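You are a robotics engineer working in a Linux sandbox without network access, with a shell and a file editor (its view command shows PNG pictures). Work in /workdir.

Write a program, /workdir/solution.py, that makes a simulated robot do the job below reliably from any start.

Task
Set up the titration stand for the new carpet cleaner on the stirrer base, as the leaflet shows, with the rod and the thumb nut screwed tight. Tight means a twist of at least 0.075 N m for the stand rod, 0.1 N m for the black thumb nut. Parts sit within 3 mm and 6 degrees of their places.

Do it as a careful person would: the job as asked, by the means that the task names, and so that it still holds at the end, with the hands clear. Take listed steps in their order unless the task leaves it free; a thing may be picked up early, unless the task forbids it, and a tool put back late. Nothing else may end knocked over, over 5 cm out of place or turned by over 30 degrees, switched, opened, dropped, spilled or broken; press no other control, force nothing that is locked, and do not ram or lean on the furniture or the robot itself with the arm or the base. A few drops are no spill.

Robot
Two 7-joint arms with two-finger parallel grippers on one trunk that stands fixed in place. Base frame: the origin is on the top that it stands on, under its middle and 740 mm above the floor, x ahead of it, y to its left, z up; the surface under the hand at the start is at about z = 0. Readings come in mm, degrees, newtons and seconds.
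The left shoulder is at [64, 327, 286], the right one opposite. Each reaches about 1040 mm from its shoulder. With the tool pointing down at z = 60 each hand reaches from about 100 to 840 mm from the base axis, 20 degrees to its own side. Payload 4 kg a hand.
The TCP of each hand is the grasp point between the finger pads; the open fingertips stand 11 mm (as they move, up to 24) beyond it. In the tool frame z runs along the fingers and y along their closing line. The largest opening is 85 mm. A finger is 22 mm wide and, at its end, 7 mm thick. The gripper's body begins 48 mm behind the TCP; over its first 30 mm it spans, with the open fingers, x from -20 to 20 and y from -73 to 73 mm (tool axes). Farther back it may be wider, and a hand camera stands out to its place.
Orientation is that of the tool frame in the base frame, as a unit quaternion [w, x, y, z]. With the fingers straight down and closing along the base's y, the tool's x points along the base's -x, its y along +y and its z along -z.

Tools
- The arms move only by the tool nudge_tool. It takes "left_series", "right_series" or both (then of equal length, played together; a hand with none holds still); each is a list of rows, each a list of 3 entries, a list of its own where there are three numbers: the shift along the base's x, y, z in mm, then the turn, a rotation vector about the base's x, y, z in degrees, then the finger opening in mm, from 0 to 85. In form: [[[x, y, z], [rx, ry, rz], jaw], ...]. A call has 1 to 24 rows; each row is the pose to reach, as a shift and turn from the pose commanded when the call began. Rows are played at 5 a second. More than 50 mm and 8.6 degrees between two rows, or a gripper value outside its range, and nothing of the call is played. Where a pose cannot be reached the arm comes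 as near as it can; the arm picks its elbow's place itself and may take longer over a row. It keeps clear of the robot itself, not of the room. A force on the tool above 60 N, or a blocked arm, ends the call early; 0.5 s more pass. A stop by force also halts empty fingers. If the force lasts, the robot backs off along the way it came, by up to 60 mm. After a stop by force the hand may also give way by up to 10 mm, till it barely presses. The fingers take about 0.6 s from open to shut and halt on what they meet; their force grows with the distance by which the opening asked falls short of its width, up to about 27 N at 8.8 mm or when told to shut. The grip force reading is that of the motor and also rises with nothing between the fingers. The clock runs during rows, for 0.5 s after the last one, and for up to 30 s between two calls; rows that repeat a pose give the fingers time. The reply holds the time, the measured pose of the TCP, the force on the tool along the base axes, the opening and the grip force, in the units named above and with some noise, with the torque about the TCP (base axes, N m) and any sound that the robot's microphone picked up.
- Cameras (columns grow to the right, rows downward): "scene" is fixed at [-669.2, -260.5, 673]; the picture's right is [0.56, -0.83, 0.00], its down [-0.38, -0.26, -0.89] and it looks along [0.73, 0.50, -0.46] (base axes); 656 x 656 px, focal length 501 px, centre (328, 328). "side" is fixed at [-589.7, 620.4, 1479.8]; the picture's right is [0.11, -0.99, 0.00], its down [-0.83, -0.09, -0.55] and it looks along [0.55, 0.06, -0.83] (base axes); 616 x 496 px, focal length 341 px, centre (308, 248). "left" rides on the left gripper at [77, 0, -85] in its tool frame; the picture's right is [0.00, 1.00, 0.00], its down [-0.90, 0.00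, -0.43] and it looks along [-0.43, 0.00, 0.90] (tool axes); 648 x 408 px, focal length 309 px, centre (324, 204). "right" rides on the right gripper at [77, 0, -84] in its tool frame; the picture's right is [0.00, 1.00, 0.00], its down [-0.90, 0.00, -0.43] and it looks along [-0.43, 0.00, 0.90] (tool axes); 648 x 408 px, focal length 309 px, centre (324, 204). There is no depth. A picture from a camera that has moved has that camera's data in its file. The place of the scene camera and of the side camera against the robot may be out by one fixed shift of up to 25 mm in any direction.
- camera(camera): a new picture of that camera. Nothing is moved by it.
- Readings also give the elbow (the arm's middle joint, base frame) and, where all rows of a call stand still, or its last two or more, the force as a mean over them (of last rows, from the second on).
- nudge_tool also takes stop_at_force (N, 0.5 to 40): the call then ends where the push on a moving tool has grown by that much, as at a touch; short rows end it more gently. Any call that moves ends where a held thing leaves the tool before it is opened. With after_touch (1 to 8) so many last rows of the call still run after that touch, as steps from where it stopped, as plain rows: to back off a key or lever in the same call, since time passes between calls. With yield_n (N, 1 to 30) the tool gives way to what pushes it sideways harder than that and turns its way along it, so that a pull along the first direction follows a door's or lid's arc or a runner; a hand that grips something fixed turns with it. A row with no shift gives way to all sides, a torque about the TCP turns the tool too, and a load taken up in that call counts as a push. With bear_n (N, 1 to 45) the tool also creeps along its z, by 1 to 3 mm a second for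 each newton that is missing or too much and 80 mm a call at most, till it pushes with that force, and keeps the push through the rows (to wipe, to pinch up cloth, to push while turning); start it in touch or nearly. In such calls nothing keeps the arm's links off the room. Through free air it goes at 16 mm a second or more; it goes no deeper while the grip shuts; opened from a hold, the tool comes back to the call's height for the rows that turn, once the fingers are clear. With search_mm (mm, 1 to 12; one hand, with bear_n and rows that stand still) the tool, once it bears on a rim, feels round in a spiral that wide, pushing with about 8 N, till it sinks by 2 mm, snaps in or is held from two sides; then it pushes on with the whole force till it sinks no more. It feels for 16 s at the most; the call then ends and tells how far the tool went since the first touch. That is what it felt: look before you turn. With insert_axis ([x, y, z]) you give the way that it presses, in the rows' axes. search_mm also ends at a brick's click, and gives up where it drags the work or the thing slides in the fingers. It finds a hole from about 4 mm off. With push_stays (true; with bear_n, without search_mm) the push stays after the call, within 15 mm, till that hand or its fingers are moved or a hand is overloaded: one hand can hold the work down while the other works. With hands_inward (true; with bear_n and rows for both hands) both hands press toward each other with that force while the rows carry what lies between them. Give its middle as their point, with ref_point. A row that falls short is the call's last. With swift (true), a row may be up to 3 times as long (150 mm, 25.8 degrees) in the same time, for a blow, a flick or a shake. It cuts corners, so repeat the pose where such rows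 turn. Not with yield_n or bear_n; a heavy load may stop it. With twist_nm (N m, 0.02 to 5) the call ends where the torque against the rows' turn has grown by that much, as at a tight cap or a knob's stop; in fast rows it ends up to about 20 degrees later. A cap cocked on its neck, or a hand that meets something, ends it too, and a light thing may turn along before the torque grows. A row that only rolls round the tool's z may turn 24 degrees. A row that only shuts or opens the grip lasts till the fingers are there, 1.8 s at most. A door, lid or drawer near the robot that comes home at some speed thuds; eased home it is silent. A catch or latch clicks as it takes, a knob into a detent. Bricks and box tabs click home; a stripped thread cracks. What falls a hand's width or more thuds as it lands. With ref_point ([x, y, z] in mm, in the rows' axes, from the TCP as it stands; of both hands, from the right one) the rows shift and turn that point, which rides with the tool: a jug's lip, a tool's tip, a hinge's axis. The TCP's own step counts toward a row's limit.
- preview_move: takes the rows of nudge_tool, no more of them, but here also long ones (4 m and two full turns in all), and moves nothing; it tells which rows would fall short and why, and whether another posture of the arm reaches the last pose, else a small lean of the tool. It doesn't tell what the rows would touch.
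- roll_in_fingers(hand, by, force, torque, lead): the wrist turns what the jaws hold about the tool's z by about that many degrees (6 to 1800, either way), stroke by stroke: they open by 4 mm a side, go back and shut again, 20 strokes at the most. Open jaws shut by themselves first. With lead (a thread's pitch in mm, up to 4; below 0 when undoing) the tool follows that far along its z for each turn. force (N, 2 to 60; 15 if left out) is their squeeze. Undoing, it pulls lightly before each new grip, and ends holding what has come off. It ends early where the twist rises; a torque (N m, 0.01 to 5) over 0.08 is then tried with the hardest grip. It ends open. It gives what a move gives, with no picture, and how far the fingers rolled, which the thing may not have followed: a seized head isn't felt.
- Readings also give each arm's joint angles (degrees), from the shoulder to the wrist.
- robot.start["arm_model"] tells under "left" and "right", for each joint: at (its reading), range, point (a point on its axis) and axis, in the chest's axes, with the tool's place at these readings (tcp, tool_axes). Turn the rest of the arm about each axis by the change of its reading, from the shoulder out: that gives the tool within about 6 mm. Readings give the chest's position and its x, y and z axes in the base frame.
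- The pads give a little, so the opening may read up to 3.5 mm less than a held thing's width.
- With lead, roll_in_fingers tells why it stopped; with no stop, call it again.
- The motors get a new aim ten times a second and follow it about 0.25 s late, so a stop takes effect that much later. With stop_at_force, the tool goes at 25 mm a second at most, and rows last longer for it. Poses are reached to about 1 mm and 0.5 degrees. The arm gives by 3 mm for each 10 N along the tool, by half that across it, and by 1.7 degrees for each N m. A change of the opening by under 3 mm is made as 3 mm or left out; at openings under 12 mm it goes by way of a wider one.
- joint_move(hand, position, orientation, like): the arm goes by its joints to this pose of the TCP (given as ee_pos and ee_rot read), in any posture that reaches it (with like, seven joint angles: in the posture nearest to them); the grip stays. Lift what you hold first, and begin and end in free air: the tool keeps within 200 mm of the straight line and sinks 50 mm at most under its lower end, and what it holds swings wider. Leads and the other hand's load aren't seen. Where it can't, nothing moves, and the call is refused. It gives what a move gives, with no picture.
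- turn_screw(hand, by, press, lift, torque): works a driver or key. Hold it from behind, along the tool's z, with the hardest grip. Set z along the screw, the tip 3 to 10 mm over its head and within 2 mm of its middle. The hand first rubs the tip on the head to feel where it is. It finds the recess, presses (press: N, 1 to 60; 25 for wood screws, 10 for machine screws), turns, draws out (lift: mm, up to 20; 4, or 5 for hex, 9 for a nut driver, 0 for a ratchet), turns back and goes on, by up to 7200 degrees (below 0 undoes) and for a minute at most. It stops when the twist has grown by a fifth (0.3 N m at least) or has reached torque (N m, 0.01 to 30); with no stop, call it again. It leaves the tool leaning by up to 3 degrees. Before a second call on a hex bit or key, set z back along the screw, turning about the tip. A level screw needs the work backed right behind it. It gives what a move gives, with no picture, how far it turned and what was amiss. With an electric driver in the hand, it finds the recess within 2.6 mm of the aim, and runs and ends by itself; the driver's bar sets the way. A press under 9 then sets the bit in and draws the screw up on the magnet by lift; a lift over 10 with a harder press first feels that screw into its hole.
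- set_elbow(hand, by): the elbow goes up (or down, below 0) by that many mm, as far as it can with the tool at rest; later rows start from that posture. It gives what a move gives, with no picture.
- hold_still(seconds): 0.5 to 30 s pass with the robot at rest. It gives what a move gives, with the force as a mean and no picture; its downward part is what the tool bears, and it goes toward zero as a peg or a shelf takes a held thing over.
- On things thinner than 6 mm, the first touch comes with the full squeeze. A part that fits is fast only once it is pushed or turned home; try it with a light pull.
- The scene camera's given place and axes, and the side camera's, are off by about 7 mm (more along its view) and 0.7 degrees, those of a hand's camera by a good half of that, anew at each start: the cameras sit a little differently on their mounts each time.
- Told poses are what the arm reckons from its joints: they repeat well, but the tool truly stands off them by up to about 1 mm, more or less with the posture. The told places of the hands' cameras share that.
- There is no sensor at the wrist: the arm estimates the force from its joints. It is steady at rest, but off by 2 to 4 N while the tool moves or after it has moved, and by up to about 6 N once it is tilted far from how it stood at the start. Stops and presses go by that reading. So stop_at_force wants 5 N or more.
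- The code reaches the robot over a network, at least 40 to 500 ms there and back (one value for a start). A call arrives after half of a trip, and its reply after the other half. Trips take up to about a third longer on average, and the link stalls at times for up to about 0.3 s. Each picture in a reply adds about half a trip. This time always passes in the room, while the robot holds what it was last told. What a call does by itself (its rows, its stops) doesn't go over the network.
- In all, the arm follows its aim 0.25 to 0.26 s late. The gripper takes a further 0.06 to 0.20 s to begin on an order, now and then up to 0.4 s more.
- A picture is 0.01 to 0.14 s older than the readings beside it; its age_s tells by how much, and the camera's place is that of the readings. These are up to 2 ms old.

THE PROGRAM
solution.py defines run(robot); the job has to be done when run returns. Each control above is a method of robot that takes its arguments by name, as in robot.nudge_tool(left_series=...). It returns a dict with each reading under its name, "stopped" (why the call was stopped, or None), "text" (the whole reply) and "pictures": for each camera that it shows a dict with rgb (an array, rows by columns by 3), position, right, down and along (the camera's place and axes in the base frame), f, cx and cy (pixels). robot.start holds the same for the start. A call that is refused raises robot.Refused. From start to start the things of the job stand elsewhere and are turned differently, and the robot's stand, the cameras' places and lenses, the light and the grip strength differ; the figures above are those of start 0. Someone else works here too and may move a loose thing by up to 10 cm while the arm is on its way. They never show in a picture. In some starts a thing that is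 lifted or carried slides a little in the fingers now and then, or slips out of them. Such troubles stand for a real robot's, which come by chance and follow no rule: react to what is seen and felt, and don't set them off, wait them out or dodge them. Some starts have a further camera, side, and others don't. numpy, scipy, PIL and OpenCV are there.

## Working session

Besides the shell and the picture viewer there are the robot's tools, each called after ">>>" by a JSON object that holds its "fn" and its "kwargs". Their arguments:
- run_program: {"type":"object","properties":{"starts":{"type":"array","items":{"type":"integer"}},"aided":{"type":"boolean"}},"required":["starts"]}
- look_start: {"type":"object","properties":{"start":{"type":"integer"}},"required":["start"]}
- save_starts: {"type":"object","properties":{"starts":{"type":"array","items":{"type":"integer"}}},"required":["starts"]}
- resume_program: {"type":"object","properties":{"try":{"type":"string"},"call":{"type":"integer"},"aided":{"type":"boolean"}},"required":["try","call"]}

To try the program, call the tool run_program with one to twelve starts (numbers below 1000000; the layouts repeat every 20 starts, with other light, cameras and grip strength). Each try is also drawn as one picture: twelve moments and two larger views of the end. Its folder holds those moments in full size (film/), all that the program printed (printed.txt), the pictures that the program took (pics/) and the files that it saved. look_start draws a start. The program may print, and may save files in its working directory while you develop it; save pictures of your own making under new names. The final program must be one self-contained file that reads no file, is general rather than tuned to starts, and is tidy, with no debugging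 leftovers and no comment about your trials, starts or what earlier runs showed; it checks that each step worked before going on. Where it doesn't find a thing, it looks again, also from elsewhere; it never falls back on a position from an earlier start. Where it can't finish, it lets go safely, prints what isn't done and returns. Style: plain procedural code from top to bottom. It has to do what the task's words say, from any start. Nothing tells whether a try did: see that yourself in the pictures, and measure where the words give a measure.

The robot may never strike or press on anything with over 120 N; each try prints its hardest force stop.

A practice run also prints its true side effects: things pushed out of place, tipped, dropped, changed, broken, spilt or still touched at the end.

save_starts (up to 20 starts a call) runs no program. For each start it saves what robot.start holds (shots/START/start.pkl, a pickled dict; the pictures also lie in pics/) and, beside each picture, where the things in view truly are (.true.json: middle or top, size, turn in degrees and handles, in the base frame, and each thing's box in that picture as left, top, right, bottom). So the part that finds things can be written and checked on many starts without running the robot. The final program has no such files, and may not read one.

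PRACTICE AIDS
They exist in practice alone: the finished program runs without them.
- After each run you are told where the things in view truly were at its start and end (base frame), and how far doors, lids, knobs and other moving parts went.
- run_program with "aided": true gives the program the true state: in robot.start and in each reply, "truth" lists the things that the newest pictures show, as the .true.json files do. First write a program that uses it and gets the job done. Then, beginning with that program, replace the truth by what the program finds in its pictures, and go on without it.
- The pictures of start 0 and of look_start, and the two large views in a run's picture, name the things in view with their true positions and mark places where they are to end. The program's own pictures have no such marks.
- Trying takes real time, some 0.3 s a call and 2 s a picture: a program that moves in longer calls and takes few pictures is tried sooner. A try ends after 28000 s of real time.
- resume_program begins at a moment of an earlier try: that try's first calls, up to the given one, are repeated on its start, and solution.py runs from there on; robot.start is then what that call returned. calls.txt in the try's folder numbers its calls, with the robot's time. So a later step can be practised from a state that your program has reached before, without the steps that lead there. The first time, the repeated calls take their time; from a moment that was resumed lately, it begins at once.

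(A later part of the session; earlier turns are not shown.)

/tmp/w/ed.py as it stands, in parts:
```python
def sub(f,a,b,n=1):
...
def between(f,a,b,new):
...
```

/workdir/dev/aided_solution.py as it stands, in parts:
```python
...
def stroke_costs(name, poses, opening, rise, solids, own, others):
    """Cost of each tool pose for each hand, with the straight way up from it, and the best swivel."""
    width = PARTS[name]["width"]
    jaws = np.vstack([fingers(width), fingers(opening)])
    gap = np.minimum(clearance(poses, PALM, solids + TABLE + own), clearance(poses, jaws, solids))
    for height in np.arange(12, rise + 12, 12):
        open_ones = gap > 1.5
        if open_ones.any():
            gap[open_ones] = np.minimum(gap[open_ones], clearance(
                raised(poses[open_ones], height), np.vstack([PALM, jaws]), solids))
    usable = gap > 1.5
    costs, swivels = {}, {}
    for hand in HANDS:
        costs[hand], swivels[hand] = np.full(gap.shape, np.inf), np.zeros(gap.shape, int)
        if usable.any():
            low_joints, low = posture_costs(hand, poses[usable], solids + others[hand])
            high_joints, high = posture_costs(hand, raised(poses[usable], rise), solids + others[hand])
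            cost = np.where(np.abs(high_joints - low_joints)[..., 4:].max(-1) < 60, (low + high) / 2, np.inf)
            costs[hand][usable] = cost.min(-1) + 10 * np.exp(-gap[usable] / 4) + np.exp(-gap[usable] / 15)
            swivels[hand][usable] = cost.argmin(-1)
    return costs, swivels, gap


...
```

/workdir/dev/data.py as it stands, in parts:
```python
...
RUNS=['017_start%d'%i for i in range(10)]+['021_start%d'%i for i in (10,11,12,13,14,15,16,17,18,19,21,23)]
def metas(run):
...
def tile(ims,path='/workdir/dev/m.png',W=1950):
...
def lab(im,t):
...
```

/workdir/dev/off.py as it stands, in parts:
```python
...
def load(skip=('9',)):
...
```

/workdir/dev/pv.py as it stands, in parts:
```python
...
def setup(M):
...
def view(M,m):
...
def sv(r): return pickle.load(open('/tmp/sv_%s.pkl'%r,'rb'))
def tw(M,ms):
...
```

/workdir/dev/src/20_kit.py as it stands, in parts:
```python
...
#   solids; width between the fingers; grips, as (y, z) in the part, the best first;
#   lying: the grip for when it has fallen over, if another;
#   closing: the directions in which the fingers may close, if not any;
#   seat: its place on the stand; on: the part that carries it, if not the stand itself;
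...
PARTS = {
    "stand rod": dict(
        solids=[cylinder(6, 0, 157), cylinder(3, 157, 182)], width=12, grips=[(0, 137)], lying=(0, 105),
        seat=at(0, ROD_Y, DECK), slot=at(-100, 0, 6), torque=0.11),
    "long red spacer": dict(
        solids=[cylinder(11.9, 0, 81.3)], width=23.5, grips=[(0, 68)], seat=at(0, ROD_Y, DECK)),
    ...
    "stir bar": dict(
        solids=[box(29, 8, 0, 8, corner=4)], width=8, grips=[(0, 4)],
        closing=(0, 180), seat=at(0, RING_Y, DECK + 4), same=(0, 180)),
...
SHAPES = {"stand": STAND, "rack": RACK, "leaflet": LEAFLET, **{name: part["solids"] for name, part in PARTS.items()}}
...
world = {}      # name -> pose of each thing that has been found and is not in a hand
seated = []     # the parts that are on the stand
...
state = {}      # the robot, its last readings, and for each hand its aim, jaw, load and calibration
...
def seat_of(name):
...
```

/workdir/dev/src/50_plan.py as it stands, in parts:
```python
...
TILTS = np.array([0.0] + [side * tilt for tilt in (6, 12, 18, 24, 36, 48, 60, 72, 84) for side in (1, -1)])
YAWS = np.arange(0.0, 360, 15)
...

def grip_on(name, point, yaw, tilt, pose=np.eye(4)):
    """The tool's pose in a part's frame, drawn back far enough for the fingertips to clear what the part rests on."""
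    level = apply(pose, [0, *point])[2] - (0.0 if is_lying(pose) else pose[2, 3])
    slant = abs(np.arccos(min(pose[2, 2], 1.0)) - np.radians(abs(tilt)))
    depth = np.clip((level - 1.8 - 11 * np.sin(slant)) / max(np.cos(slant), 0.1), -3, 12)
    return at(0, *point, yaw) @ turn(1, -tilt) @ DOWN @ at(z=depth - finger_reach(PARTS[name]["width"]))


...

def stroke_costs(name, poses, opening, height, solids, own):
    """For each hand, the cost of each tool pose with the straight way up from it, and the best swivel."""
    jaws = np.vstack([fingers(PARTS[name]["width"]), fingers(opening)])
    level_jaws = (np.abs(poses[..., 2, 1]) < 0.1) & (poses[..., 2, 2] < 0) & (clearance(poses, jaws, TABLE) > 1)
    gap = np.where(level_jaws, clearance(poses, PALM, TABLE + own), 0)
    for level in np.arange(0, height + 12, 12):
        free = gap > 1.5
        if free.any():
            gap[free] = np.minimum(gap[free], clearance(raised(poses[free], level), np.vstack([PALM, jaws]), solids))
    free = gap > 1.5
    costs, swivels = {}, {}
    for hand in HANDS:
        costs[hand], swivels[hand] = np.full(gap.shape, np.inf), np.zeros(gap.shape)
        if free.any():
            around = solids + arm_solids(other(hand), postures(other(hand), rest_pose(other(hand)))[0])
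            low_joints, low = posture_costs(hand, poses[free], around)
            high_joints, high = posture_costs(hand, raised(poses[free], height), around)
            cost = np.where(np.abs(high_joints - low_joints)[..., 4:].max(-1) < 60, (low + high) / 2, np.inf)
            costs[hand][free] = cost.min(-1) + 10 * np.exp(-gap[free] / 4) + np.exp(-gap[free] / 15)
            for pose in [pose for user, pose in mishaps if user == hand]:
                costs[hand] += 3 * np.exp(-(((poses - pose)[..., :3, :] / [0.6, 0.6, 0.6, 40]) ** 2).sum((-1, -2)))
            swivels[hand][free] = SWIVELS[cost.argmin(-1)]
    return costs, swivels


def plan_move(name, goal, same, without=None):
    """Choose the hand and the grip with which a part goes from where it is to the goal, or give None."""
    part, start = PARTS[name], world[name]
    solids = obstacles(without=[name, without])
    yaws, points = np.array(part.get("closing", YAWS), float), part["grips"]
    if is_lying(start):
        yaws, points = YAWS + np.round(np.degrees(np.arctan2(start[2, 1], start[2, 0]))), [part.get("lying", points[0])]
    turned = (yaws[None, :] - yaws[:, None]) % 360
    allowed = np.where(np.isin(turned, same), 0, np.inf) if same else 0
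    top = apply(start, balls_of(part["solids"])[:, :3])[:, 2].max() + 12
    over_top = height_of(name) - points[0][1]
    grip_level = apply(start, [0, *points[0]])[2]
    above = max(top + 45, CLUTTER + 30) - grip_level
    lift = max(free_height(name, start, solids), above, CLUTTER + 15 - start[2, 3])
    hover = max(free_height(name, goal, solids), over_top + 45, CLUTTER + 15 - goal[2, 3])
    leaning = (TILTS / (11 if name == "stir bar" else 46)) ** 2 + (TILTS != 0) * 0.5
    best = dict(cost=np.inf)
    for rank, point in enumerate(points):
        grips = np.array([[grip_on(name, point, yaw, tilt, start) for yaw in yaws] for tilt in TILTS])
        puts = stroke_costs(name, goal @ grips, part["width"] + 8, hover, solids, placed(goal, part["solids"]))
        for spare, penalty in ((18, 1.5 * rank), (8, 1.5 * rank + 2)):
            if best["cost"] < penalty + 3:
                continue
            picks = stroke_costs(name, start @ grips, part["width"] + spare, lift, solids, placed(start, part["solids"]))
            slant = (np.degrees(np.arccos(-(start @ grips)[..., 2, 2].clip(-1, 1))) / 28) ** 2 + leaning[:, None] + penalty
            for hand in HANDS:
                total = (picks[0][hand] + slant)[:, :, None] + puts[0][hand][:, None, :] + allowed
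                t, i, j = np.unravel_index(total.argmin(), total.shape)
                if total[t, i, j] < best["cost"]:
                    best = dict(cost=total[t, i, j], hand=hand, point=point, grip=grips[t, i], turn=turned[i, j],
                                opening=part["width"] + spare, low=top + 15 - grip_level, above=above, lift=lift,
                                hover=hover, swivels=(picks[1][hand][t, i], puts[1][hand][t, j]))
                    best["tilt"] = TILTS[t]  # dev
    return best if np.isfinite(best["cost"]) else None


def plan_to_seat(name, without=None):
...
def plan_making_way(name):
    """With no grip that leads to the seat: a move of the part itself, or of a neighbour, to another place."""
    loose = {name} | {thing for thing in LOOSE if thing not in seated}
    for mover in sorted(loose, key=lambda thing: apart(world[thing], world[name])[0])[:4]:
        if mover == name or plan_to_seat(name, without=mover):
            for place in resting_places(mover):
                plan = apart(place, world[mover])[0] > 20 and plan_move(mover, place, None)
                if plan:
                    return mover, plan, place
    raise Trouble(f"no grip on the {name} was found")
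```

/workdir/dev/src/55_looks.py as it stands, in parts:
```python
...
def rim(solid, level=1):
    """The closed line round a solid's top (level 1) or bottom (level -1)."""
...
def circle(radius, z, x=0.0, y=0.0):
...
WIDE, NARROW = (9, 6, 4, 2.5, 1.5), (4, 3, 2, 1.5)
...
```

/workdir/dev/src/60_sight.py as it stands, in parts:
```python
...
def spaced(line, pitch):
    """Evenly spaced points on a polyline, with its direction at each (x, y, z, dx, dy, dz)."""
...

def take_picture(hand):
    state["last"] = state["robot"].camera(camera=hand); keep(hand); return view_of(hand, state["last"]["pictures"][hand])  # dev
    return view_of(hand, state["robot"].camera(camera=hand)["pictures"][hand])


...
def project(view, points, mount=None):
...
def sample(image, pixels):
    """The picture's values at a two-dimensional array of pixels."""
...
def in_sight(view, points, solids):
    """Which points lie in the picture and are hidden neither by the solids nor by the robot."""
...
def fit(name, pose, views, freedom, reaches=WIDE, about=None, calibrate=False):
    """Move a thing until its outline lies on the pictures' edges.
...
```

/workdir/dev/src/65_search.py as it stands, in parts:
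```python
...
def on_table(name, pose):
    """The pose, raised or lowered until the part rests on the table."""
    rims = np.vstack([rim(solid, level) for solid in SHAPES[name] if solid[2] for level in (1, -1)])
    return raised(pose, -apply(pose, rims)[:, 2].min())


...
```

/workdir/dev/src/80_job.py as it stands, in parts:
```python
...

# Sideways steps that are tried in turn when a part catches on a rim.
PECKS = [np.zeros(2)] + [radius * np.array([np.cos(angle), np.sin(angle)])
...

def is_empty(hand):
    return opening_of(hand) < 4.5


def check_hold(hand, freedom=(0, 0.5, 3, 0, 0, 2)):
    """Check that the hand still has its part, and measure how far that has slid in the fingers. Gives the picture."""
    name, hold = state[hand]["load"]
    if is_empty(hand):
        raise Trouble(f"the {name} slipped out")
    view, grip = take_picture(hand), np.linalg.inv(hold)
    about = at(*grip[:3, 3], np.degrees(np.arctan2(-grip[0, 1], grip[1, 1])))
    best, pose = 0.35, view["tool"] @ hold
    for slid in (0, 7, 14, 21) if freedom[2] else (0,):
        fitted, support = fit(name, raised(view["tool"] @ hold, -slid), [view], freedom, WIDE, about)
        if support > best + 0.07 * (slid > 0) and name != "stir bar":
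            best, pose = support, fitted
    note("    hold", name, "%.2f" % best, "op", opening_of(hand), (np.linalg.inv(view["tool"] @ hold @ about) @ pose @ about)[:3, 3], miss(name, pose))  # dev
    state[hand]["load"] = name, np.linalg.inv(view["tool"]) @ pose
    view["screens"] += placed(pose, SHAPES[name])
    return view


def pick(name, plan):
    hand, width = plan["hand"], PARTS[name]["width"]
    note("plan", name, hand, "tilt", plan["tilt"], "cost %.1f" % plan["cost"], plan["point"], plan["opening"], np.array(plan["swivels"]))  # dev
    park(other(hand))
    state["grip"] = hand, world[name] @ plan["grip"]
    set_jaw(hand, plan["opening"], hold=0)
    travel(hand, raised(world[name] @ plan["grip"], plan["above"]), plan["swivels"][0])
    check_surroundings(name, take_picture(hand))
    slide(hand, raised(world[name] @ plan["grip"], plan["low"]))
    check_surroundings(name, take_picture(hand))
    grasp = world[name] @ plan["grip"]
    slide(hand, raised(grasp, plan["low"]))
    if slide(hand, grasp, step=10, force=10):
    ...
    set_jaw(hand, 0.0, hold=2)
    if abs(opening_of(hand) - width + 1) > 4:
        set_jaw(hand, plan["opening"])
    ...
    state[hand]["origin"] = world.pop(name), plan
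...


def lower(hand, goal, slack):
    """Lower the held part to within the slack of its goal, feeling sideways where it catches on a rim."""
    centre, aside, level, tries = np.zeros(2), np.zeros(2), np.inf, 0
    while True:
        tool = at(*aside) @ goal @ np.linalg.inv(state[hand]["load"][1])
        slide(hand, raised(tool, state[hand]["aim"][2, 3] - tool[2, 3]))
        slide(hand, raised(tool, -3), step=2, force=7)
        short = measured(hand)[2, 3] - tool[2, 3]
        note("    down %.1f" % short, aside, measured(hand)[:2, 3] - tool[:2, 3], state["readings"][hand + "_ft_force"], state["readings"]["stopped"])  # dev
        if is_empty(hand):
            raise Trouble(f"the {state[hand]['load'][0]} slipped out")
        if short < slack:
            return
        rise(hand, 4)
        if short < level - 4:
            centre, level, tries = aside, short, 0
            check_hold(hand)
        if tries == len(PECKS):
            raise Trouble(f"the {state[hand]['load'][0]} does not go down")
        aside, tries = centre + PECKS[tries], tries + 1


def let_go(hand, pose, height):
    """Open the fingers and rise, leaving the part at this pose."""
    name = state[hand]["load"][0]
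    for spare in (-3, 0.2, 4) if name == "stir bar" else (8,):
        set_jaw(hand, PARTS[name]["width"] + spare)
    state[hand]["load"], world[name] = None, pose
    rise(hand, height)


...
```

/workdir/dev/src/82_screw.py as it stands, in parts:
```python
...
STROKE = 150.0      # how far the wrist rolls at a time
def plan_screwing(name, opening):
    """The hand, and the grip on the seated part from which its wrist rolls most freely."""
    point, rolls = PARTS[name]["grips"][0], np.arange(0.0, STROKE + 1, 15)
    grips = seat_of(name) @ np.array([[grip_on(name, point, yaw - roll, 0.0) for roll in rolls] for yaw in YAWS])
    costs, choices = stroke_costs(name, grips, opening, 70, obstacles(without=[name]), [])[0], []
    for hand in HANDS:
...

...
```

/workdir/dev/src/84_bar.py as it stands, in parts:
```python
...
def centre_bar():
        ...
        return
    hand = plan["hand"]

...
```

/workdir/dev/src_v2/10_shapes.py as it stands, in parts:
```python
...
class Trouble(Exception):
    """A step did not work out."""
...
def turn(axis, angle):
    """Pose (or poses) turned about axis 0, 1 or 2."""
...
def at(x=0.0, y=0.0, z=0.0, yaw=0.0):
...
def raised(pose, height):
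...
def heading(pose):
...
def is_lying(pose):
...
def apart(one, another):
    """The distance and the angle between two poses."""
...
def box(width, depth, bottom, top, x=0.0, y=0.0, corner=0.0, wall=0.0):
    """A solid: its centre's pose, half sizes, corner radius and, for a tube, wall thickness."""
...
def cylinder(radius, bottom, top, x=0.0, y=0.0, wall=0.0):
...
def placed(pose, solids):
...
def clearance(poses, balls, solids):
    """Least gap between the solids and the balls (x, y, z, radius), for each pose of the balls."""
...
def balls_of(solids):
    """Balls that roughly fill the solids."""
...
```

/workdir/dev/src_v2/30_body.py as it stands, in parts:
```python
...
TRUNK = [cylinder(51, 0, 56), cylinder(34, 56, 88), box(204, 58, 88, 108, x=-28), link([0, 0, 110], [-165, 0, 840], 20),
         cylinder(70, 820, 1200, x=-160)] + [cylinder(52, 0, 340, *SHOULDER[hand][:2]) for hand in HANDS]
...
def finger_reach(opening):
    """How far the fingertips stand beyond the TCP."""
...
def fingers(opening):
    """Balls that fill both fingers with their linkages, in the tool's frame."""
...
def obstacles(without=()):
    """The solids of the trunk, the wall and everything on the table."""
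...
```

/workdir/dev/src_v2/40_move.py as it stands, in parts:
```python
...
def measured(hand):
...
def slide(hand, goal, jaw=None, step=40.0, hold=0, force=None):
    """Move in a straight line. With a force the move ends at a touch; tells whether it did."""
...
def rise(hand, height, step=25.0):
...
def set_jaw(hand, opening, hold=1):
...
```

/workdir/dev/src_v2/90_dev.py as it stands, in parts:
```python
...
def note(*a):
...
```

View /workdir/dev/m.png

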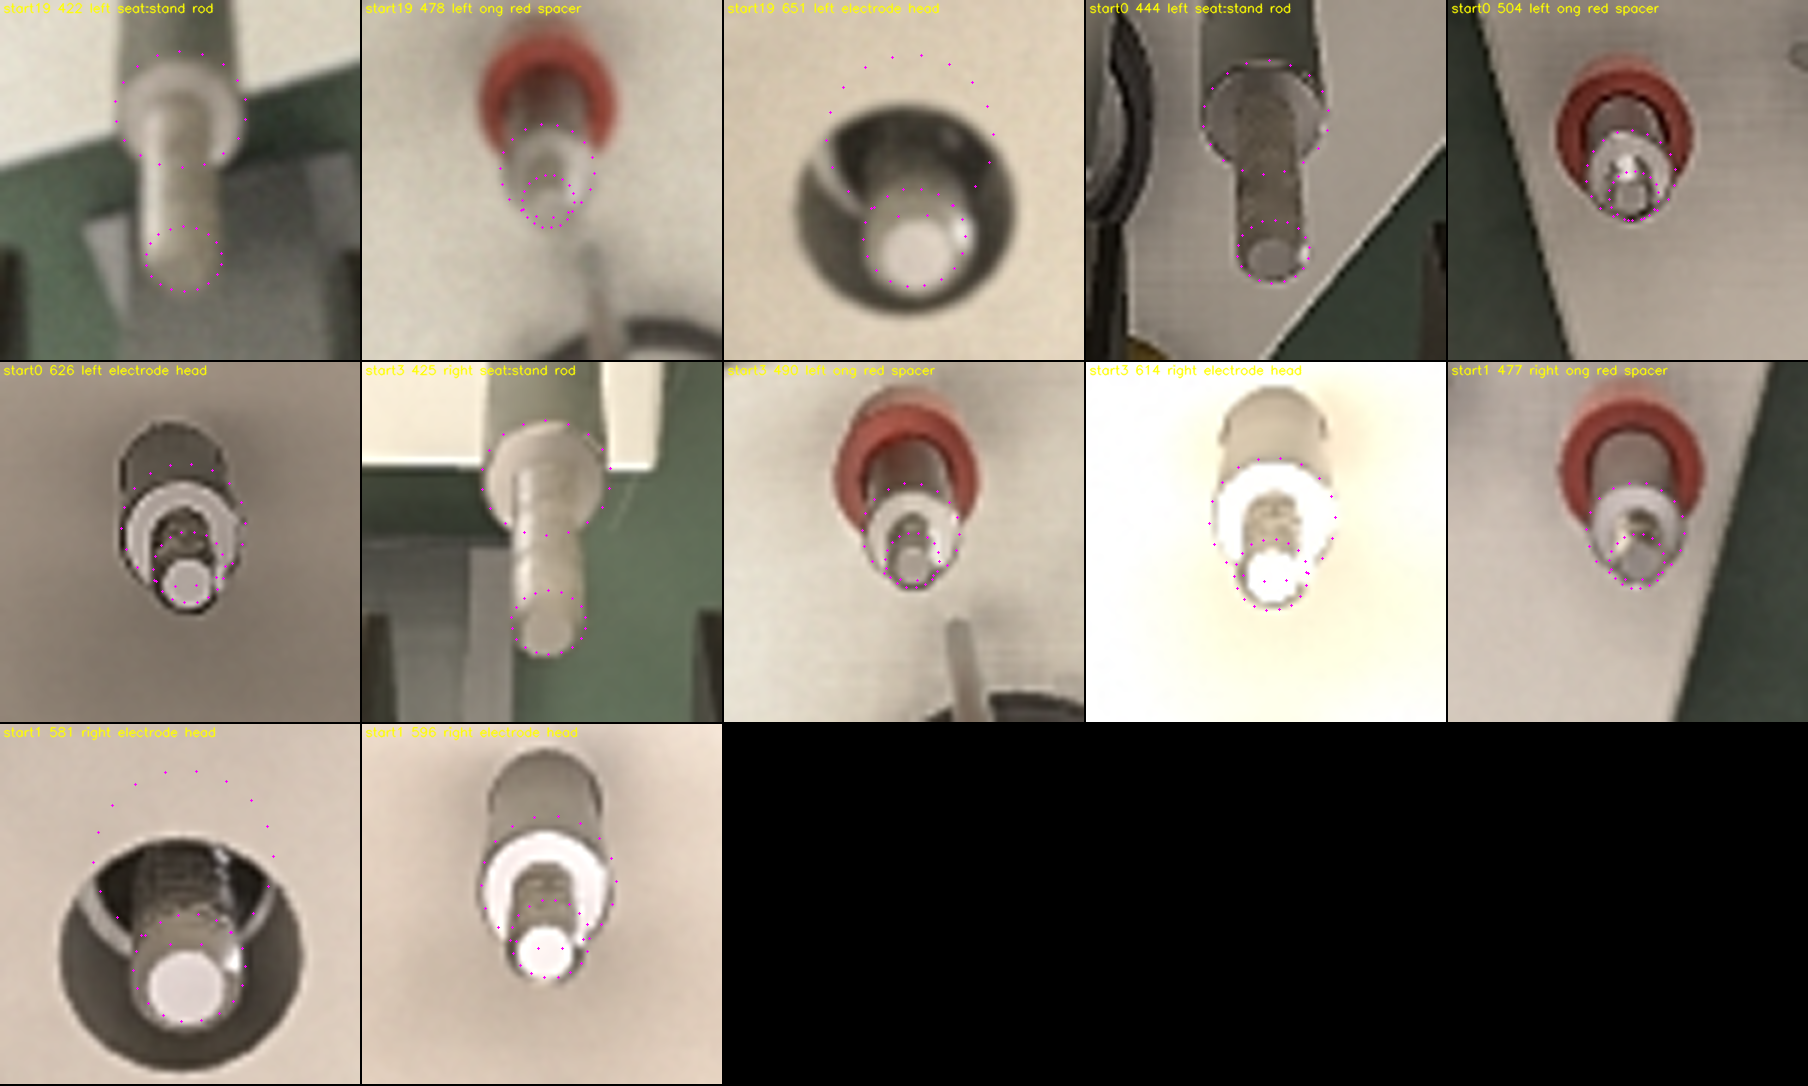

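```bash
cd /workdir; cat > /tmp/w/e3.py <<'E'
import sys; sys.path.insert(0,'/tmp/w')
from ed import *
sub('60_sight.py','''def take_picture(hand):
''','''def take_picture(hand):
    """A picture from a hand's camera, once the arm has settled."""
    state["readings"] = state["robot"].hold_still(seconds=0.5)
''')
sub('65_search.py','''    rims = np.vstack([rim(solid, level) for solid in SHAPES[name] if solid[2] for level in (1, -1)])
''','''    body = [solid for solid in SHAPES[name] if solid[2]] or SHAPES[name]
    rims = np.vstack([rim(solid, level) for solid in body for level in (1, -1)])
''')
between('80_job.py','# Sideways steps','def is_empty','''# Sideways steps, on a sunflower spiral, that are tried in turn when a part catches on a rim.
PECKS = [0.3 * np.sqrt(i) * np.array([np.cos(2.4 * i), np.sin(2.4 * i)]) for i in range(60)]


''')
between('80_job.py','def lower(','def let_go','''def lower(hand, goal, slack):
    """Lower the held part to within the slack of its goal, feeling sideways where it catches on a rim."""
    centre, aside, level, tries = np.zeros(2), np.zeros(2), np.inf, 0
    while True:
        tool = at(*aside) @ goal @ np.linalg.inv(state[hand]["load"][1])
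        slide(hand, raised(tool, state[hand]["aim"][2, 3] - tool[2, 3]), hold=2)
        lag = (tool - measured(hand))[:2, 3]
        slide(hand, at(*lag, -3) @ tool, step=2, force=7)
        short = measured(hand)[2, 3] - tool[2, 3]
        note("    down %.1f" % short, aside, "lag", lag, measured(hand)[:2, 3] - tool[:2, 3], state["readings"][hand + "_ft_force"], str(state["readings"]["stopped"])[:60])  # dev
        if is_empty(hand):
            raise Trouble(f"the {state[hand]['load'][0]} slipped out")
        if short < slack:
            return
        rise(hand, 4)
        if short < level - 4:
            centre, level, tries = aside, short, 0
            check_hold(hand)
        if tries == len(PECKS):
            raise Trouble(f"the {state[hand]['load'][0]} does not go down")
        aside, tries = centre + PECKS[tries], tries + 1


''')
between('80_job.py','    best, pose = 0.35','    note("    hold"','''    best, pose = 0.35, view["tool"] @ hold
    for slid, reaches in [(0, NARROW)] + [(slid, WIDE) for slid in (0, 7, 14, 21) if freedom[2]]:
        fitted, support = fit(name, raised(view["tool"] @ hold, -slid), [view], freedom, reaches, about)
        if support > best + 0.07 * (reaches is WIDE) and name != "stir bar":
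            best, pose = support, fitted
''')
# the width goes with the plan
sub('50_plan.py','def grip_on(name, point, yaw, tilt, pose=np.eye(4)):','def grip_on(width, point, yaw, tilt, pose=np.eye(4)):')
sub('50_plan.py','depth - finger_reach(PARTS[name]["width"]))','depth - finger_reach(width))')
sub('50_plan.py','def stroke_costs(name, poses, opening, height, solids, own):','def stroke_costs(poses, width, opening, height, solids, own):')
sub('50_plan.py','fingers(PARTS[name]["width"]), fingers(opening)','fingers(width), fingers(opening)')
between('50_plan.py','def plan_move','    if is_lying(start):','''def plan_move(name, goal, same, without=None, by_ends=False):
    """Choose the hand and the grip with which a part goes from where it is to the goal, or give None."""
    part, start = PARTS[name], world[name]
    solids, width = obstacles(without=[name, without]), part["ends" if by_ends else "width"]
    yaws, points = np.array(part.get("closing", YAWS), float) + 90 * by_ends, part["grips"]
''')
sub('50_plan.py','grip_on(name, point, yaw, tilt, start)','grip_on(width, point, yaw, tilt, start)')
sub('50_plan.py','stroke_costs(name, goal @ grips, part["width"] + 8,','stroke_costs(goal @ grips, width, width + 8,')
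sub('50_plan.py','stroke_costs(name, start @ grips, part["width"] + spare,','stroke_costs(start @ grips, width, width + spare,')
sub('50_plan.py','''                                opening=part["width"] + spare, low=top + 15 - grip_level, above=above, lift=lift,
                                hover=hover,''','''                                width=width, opening=width + spare, low=top + 15 - grip_level, above=above,
                                lift=lift, hover=hover,''')
sub('50_plan.py','''                plan = apart(place, world[mover])[0] > 20 and plan_move(mover, place, None)
                if plan:
                    return mover, plan, place
''','''                for by_ends in {False, "ends" in PARTS[mover]}:
                    plan = apart(place, world[mover])[0] > 20 and plan_move(mover, place, None, by_ends=by_ends)
                    if plan:
                        return mover, plan, place
''')
sub('20_kit.py','width=8, grips=[(0, 4)],','width=8, ends=30, grips=[(0, 4)],')
sub('20_kit.py','''#   lying: the grip for when it has fallen over, if another;
''','''#   lying: the grip for when it has fallen over, if another; ends: its length, if it can be taken by its ends;
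''')
sub('80_job.py','''hand, width = plan["hand"], PARTS[name]["width"]''','''hand = plan["hand"]''')
sub('80_job.py','''- width + 1) > 4''','''- plan["width"] + 1) > 4''')
sub('80_job.py','''    name = state[hand]["load"][0]
    for spare in (-3, 0.2, 4) if name == "stir bar" else (8,):
        set_jaw(hand, PARTS[name]["width"] + spare)
''','''    name, width = state[hand]["load"][0], state[hand]["origin"][1]["width"]
    for spare in (-3, 0.2, 4) if width == PARTS["stir bar"]["width"] else (8,):
        set_jaw(hand, width + spare)
''')
sub('82_screw.py','''    point, rolls = PARTS[name]["grips"][0], np.arange(0.0, STROKE + 1, 15)
    grips = seat_of(name) @ np.array([[grip_on(name,''','''    width, point, rolls = PARTS[name]["width"], PARTS[name]["grips"][0], np.arange(0.0, STROKE + 1, 15)
    grips = seat_of(name) @ np.array([[grip_on(width,''')
sub('82_screw.py','stroke_costs(name, grips, opening,','stroke_costs(grips, width, opening,')
E
python3 /tmp/w/e3.py && sh dev/build.sh; cat > /tmp/w/mc.py <<'E'
# planner on displaced parts
import sys; sys.path.insert(0,'/workdir/dev')
from pv import *
M=load(); M.note=print; rng=np.random.default_rng(int(sys.argv[1])+int(sys.argv[3])); n_=int(sys.argv[2]); bad=[];tot=0;way=0
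def solve(n):
    global way
    for k in range(4):
        if M.plan_to_seat(n): return True
        try: mv,q,place=M.plan_making_way(n); M.world[mv]=place@M.turn(2,q['turn']); way+=1
        except M.Trouble: return False
    return False
for r in RUNS[:20][int(sys.argv[1])::2]:
    setup(M); M.seated.clear(); M.world.update(tw(M,sv(r)))
    for n in M.PARTS:
        if n in M.LOOSE:
            W=dict(M.world)
            for k in range(n_):
                for _ in range(100):
                    a=rng.uniform(0,6.283); d=rng.uniform(50,100)
                    P=M.at(d*np.cos(a),d*np.sin(a))@W[n]@M.turn(2,rng.uniform(-30,30))
                    if M.clearance(P,M.balls_of(M.SHAPES[n]),M.obstacles(without=[n]))>20 and P[0,3]>-30: break
                else: continue
                M.world[n]=P; tot+=1
                if not solve(n): bad.append((r,n,P)); print(r[9:],n,P[:2,3],'%.0f'%M.heading(P),'stand frame',(np.linalg.inv(W['stand'])@P)[:2,3],flush=True)
                M.world.update(W)
        M.world[n]=M.seat_of(n); M.seated.append(n)
print('total',tot,'bad',len(bad),'way',way); pickle.dump(bad,open('/tmp/w/bad%s.pkl'%sys.argv[1],'wb'))
E
(timeout 570 python3 /tmp/w/mc.py 0 4 0 > /tmp/o0.txt 2>&1 &  timeout 570 python3 /tmp/w/mc.py 1 4 0 > /tmp/o1.txt 2>&1; wait); cat /tmp/o0.txt /tmp/o1.txt
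```

```text
1689 /workdir/solution.py
8 stir bar [ 65.71 -49.28] 52 stand frame [193.44 -34.08]
8 stir bar [ 55.01 -66.51] 21 stand frame [213.2  -29.47]
8 stir bar [ 63.89 -64.18] 20 stand frame [205.26 -24.84]
total 360 bad 3 way 1
total 359 bad 0 way 9
```

```bash
cd /workdir; cat > /tmp/w/mc2.py <<'E'
import sys; sys.path.insert(0,'/workdir/dev')
from pv import *
M=load(); M.note=print
setup(M); M.seated.clear(); M.world.update(tw(M,sv(RUNS[8]))); print(M.world['stir bar'][:3,3],M.heading(M.world['stir bar']))
for n in list(M.PARTS)[:3]: M.world[n]=M.seat_of(n); M.seated.append(n)
sol=M.obstacles(without=['stir bar'])
for P in [M.at(66,-60,0,48)]+[b[2] for b in pickle.load(open('/tmp/w/bad0.pkl','rb'))]:
    best=[]
    for op in (16,26,38):
      balls=np.vstack([M.PALM,M.fingers(8),M.fingers(op)])
      for roll in (0,-10,10,-20,20):
        G=np.array([[P@M.grip_on(8,(0,4),yaw,t)@M.at(z=20)@M.turn(0,roll)@M.at(z=-20) for yaw in M.YAWS] for t in M.TILTS])
        g=M.clearance(G,balls,sol); gl=np.min([M.clearance(M.raised(G,h),balls,sol) for h in range(0,120,12)],0)
        i=np.unravel_index(g.argmax(),g.shape); j=np.unravel_index(gl.argmax(),g.shape)
        best.append('op%d r%d: %.0f(t%d y%d) %.0f(t%d y%d)'%(op,roll,g[i],M.TILTS[i[0]],M.YAWS[i[1]],gl[j],M.TILTS[j[0]],M.YAWS[j[1]]))
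    print(P[:2,3],M.heading(P)); print('  '+'\n  '.join(' | '.join(best[i:i+5]) for i in (0,5,10)))
E
python3 /tmp/w/mc2.py; python3 - <<'E'
import sys; sys.path.insert(0,'/workdir/dev')
from data import *
ms=[m for m in metas('027_start8') if m['t']>575]
print(len(ms)); tile([lab(m['pic']['rgb'],'%.0f %s'%(m['t'],m['hand'])) for m in ms[:9]],W=1960)
E
```

```text
[108.   3.   0.] 48.00000000000001
[ 66. -60.] 48.00000000000001
  op16 r0: -1(t-72 y165) -1(t-72 y165) | op16 r-10: -2(t84 y330) -2(t84 y330) | op16 r10: -2(t-84 y150) -2(t-84 y150) | op16 r-20: -2(t-84 y180) -2(t-84 y180) | op16 r20: -1(t-6 y255) -1(t-6 y270)
  op26 r0: -2(t72 y345) -2(t72 y345) | op26 r-10: -2(t6 y105) -4(t12 y105) | op26 r10: -5(t-12 y285) -5(t-12 y285) | op26 r-20: -4(t6 y90) -4(t6 y90) | op26 r20: -1(t-6 y255) -1(t-6 y270)
  op38 r0: -4(t0 y240) -4(t0 y240) | op38 r-10: -2(t6 y105) -4(t12 y105) | op38 r10: -5(t-12 y285) -5(t-12 y285) | op38 r-20: -4(t6 y90) -4(t6 y90) | op38 r20: -1(t-6 y255) -1(t-6 y270)
[ 65.71 -49.28] 51.58639913805292
  op16 r0: -3(t-6 y240) -4(t-6 y240) | op16 r-10: -4(t-12 y225) -4(t-12 y225) | op16 r10: -2(t-12 y270) -2(t-12 y270) | op16 r-20: 1(t18 y120) -2(t6 y75) | op16 r20: -1(t-6 y255) -1(t-6 y255)
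  op26 r0: -3(t-6 y240) -4(t-6 y240) | op26 r-10: -4(t-12 y225) -4(t-12 y225) | op26 r10: -2(t-12 y270) -2(t-12 y270) | op26 r-20: 1(t18 y120) -2(t6 y75) | op26 r20: -1(t-6 y255) -1(t-6 y255)
  op38 r0: -3(t-6 y240) -4(t-6 y240) | op38 r-10: -4(t-12 y225) -4(t-12 y225) | op38 r10: -2(t-12 y270) -3(t-12 y270) | op38 r-20: -0(t18 y120) -2(t6 y75) | op38 r20: -1(t-6 y255) -1(t-6 y255)
[ 55.01 -66.51] 21.020176991732487
  op16 r0: -2(t84 y0) -2(t84 y0) | op16 r-10: 6(t72 y0) 6(t72 y0) | op16 r10: 6(t-72 y180) 6(t-72 y180) | op16 r-20: 6(t-72 y210) 6(t-72 y210) | op16 r20: 6(t72 y30) 6(t72 y30)
  op26 r0: -3(t0 y255) -3(t0 y255) | op26 r-10: 2(t72 y0) 2(t72 y0) | op26 r10: 2(t-72 y180) 2(t-72 y180) | op26 r-20: 3(t-72 y210) 3(t-72 y210) | op26 r20: 3(t72 y30) 3(t72 y30)
  op38 r0: -3(t0 y255) -3(t0 y255) | op38 r-10: -2(t72 y0) -2(t72 y0) | op38 r10: -2(t-72 y180) -2(t-72 y180) | op38 r-20: -1(t-72 y210) -1(t-72 y210) | op38 r20: -1(t72 y30) -1(t72 y30)
[ 63.89 -64.18] 19.90634550410351
  op16 r0: -5(t-6 y60) -5(t-6 y60) | op16 r-10: 2(t72 y0) 2(t72 y0) | op16 r10: 2(t-72 y180) 2(t-72 y180) | op16 r-20: 3(t-72 y210) 3(t-72 y210) | op16 r20: 3(t72 y30) 3(t72 y30)
  op26 r0: -6(t0 y255) -6(t0 y255) | op26 r-10: -2(t72 y0) -2(t72 y0) | op26 r10: -2(t-72 y180) -2(t-72 y180) | op26 r-20: -0(t-72 y210) -0(t-72 y210) | op26 r20: -0(t72 y30) -0(t72 y30)
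  op38 r0: -6(t0 y255) -6(t0 y255) | op38 r-10: -4(t12 y135) -4(t12 y135) | op38 r10: -5(t-84 y180) -5(t-84 y180) | op38 r-20: -4(t6 y120) -4(t6 y120) | op38 r20: -1(t-6 y300) -1(t-6 y300)
10
```

View /workdir/dev/m.png

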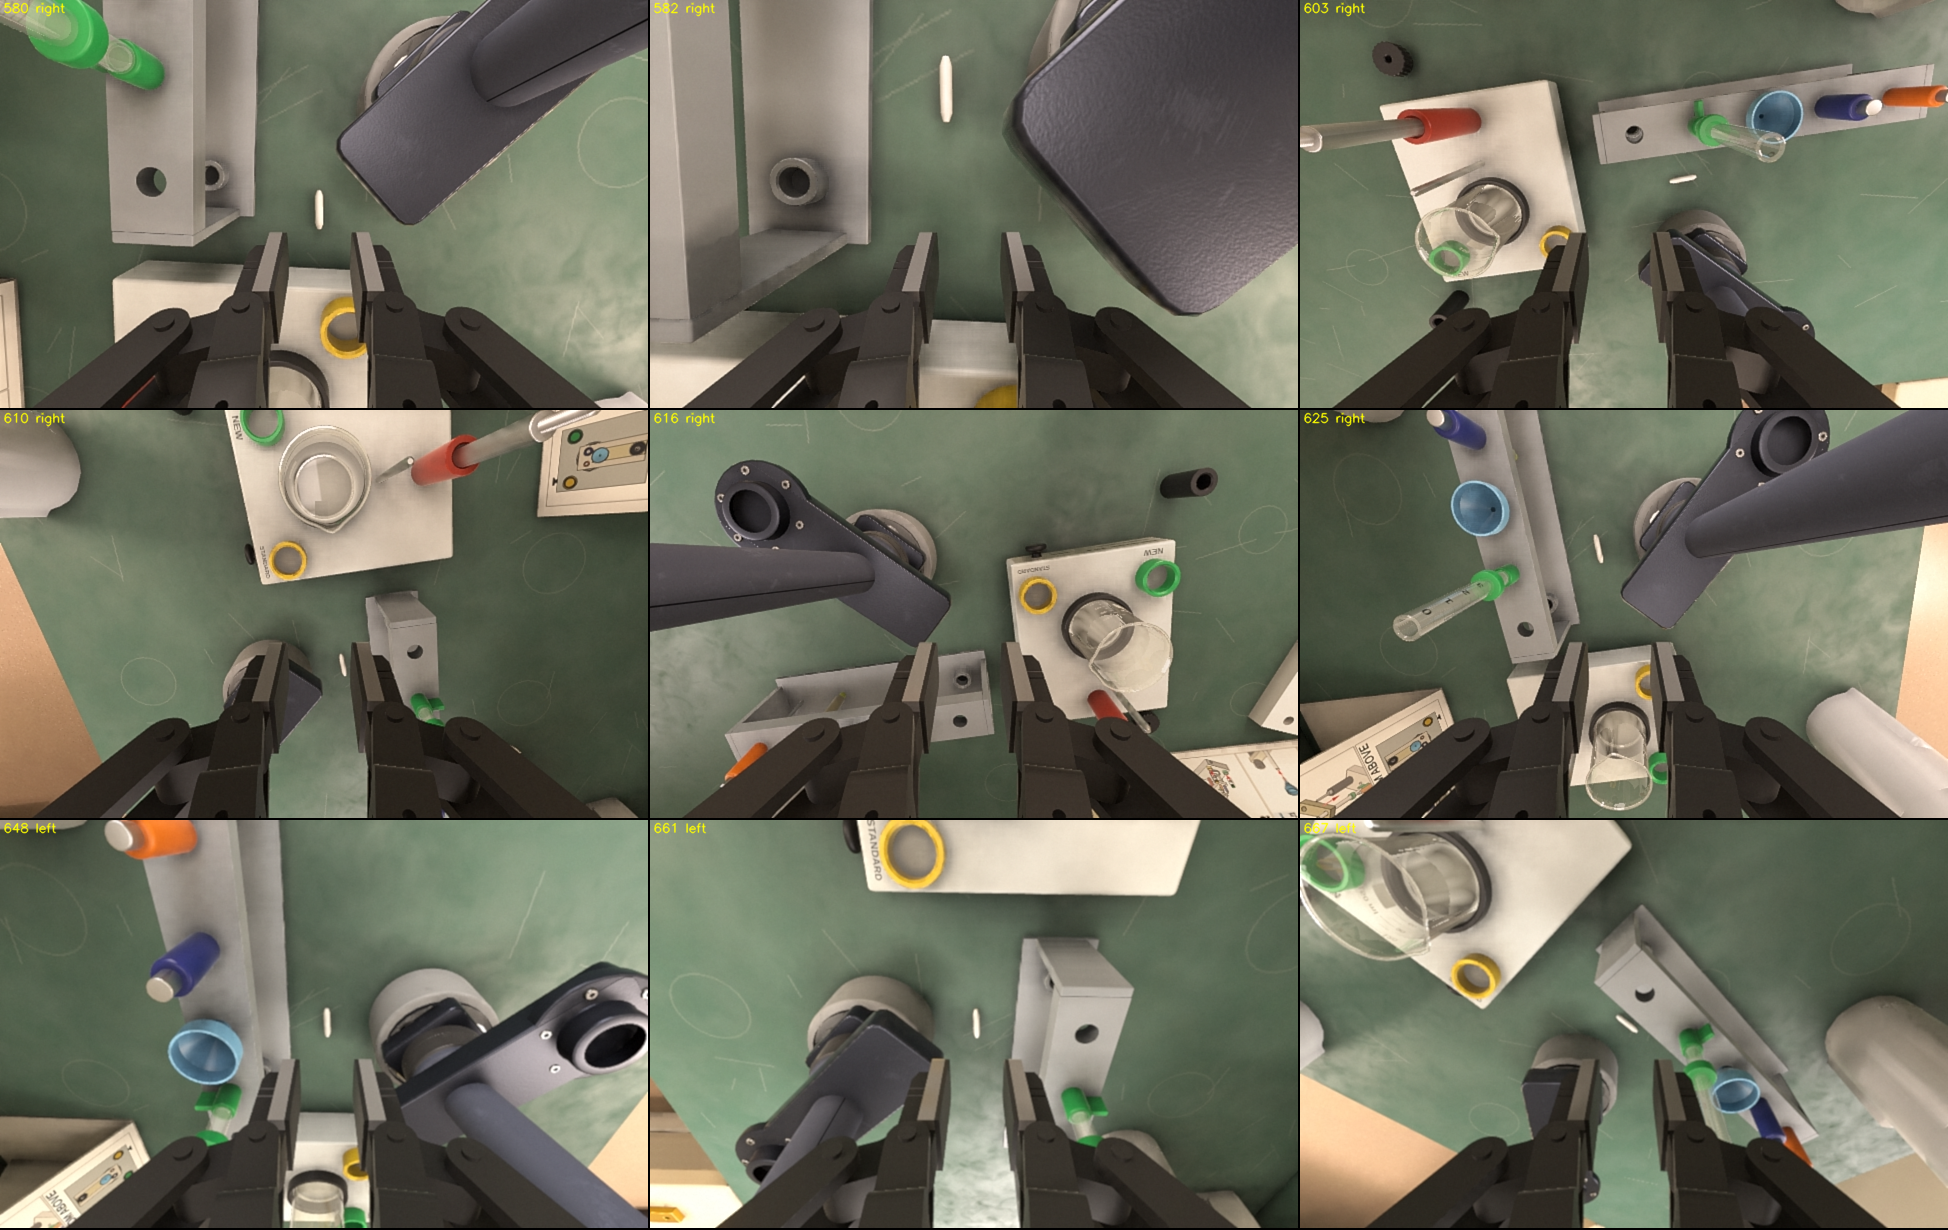

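```bash
cd /workdir; cat > /tmp/w/tk.py <<'E'
import sys; sys.path.insert(0,'/tmp/w')
from b1 import *
ims=[]
for m in metas('027_start8'):
    if round(m['t']) in (580,616,625,648,661,582):
        v=setup(m); im=m['pic']['rgb'].copy(); im=np.clip(im*1.5,0,255).astype(np.uint8)
        for s in M.TRUNK[:4]+M.placed(M.world['rack'],M.RACK):
            for l in (1,-1):
                for p in M.project(v,M.spaced(M.rim(s,l),3)[:,:3]): cv2.circle(im,(int(np.clip(p[0],-99,999)*8),int(np.clip(p[1],-99,999)*8)),6,(255,0,255) if l>0 else (0,255,255),-1,cv2.LINE_AA,3)
        ims.append(lab(im,'%.0f'%m['t']))
tile(ims,W=1960)
E
python3 /tmp/w/tk.py
```

```text
(no output)
```

View /workdir/dev/m.png

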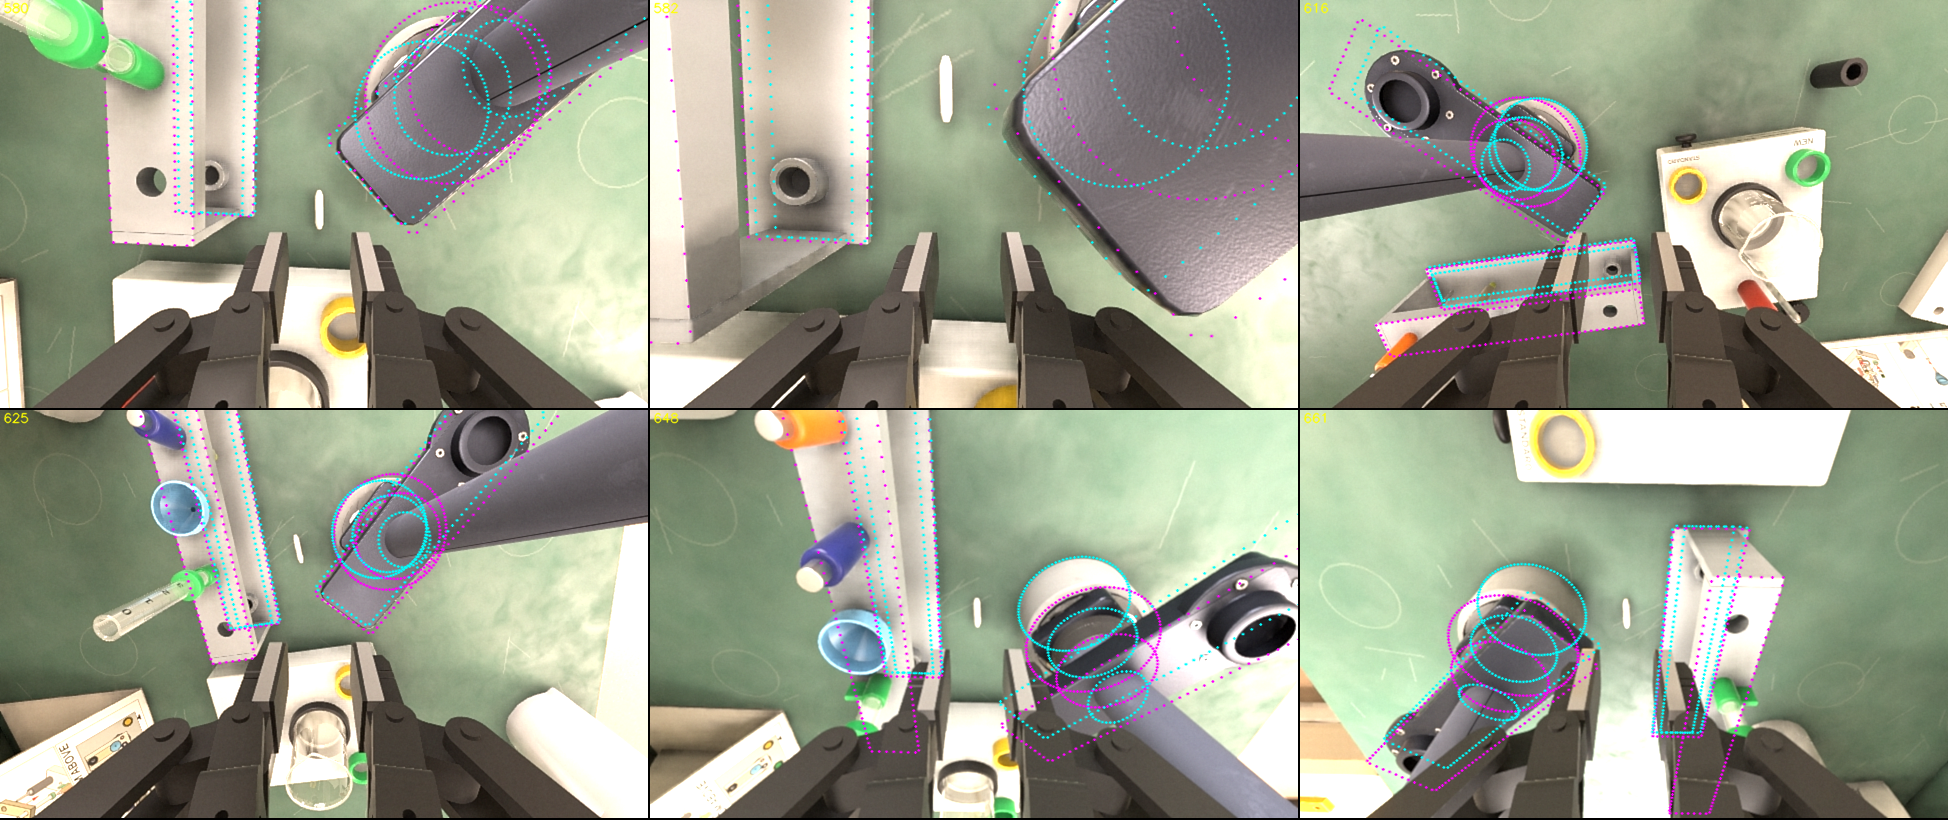

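```bash
cd /workdir; cat > /tmp/w/tk2.py <<'E'
import sys; sys.path.insert(0,'/tmp/w')
from b1 import *
from scipy.optimize import minimize
vs=[];ms=[]
for m in metas('027_start8'):
    if m['t']>575: v=setup(m); v['m']=m; vs.append(v)
for v in vs:
    g=np.log(v['image'].mean(-1)+6); v['g']=g
def plate(p):
    xe,hw,z,c=p; pts=[]
    L=M.rim(M.box(2*(xe+0),2*hw,z,z,corner=c)); P=M.spaced(L,2); return P[P[:,0]>20]
def score(P,sgn):
    s=0;n=0
    for v in vs:
        ok=M.in_sight(v,P[:,:3],[]); 
        if ok.sum()<5: continue
        inw=np.cross([0,0,1],P[ok,3:]); a,b=(M.sample(v['g'],M.project(v,P[ok,:3]+k*inw)[None])[0] for k in (1,-1))
        s+=np.tanh(sgn*(b-a)/0.3).sum(); n+=ok.sum()
    return s/n
R=[(score(plate((xe,hw,z,c)),1),xe,hw,z,c) for xe in (70,72,74,76) for hw in (23,24,25,26,27) for z in (90,94,98,102,106) for c in (6,9)]
print(sorted(R)[::-1][:6])
R=[(score(M.spaced(M.circle(r,z),3),-1),r,z) for r in (46,48,49,50,51,52) for z in (0,20,28,32,36,40,44,48,52,56)]
print(sorted(R)[::-1][:8])
T=[M.cylinder(50,0,42),M.cylinder(34,42,88),M.box(190,51,88,102,x=-22,corner=8)]
ims=[]
for v in vs:
    m=v['m']
    if round(m['t']) in (580,616,625,648,661,582):
        im=np.clip(m['pic']['rgb']*1.5,0,255).astype(np.uint8)
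        for s in T:
            for l in (1,-1):
                for p in M.project(v,M.spaced(M.rim(s,l),3)[:,:3]): cv2.circle(im,(int(np.clip(p[0],-99,999)*8),int(np.clip(p[1],-99,999)*8)),6,(255,0,255) if l>0 else (0,255,255),-1,cv2.LINE_AA,3)
        c=M.project(v,np.array([20,0,70.])).astype(int); x,y=np.clip(c[0],150,498),np.clip(c[1],150,258)
        ims.append(lab(cv2.resize(im[y-150:y+150,x-150:x+150],None,fx=2,fy=2),'%.0f'%m['t']))
tile(ims,W=1860)
E
python3 /tmp/w/tk2.py
```

```text
[(np.float64(0.4334150774205626), 74, 27, 102, 6), (np.float64(0.39959847927093506), 74, 27, 102, 9), (np.float64(0.36248186230659485), 76, 27, 102, 9), (np.float64(0.35840971452476333), 74, 25, 90, 6), (np.float64(0.3581636684147392), 76, 27, 102, 6), (np.float64(0.33143952901890217), 74, 25, 90, 9)]
[(np.float64(0.19541925245715724), 50, 44), (np.float64(0.17014382102272727), 50, 0), (np.float64(0.1336400700711656), 51, 0), (np.float64(0.1327856642200101), 51, 44), (np.float64(0.13003623348543014), 49, 0), (np.float64(0.12973776642157106), 49, 44), (np.float64(0.1147444906114023), 50, 40), (np.float64(0.1047268204277542), 51, 40)]
```

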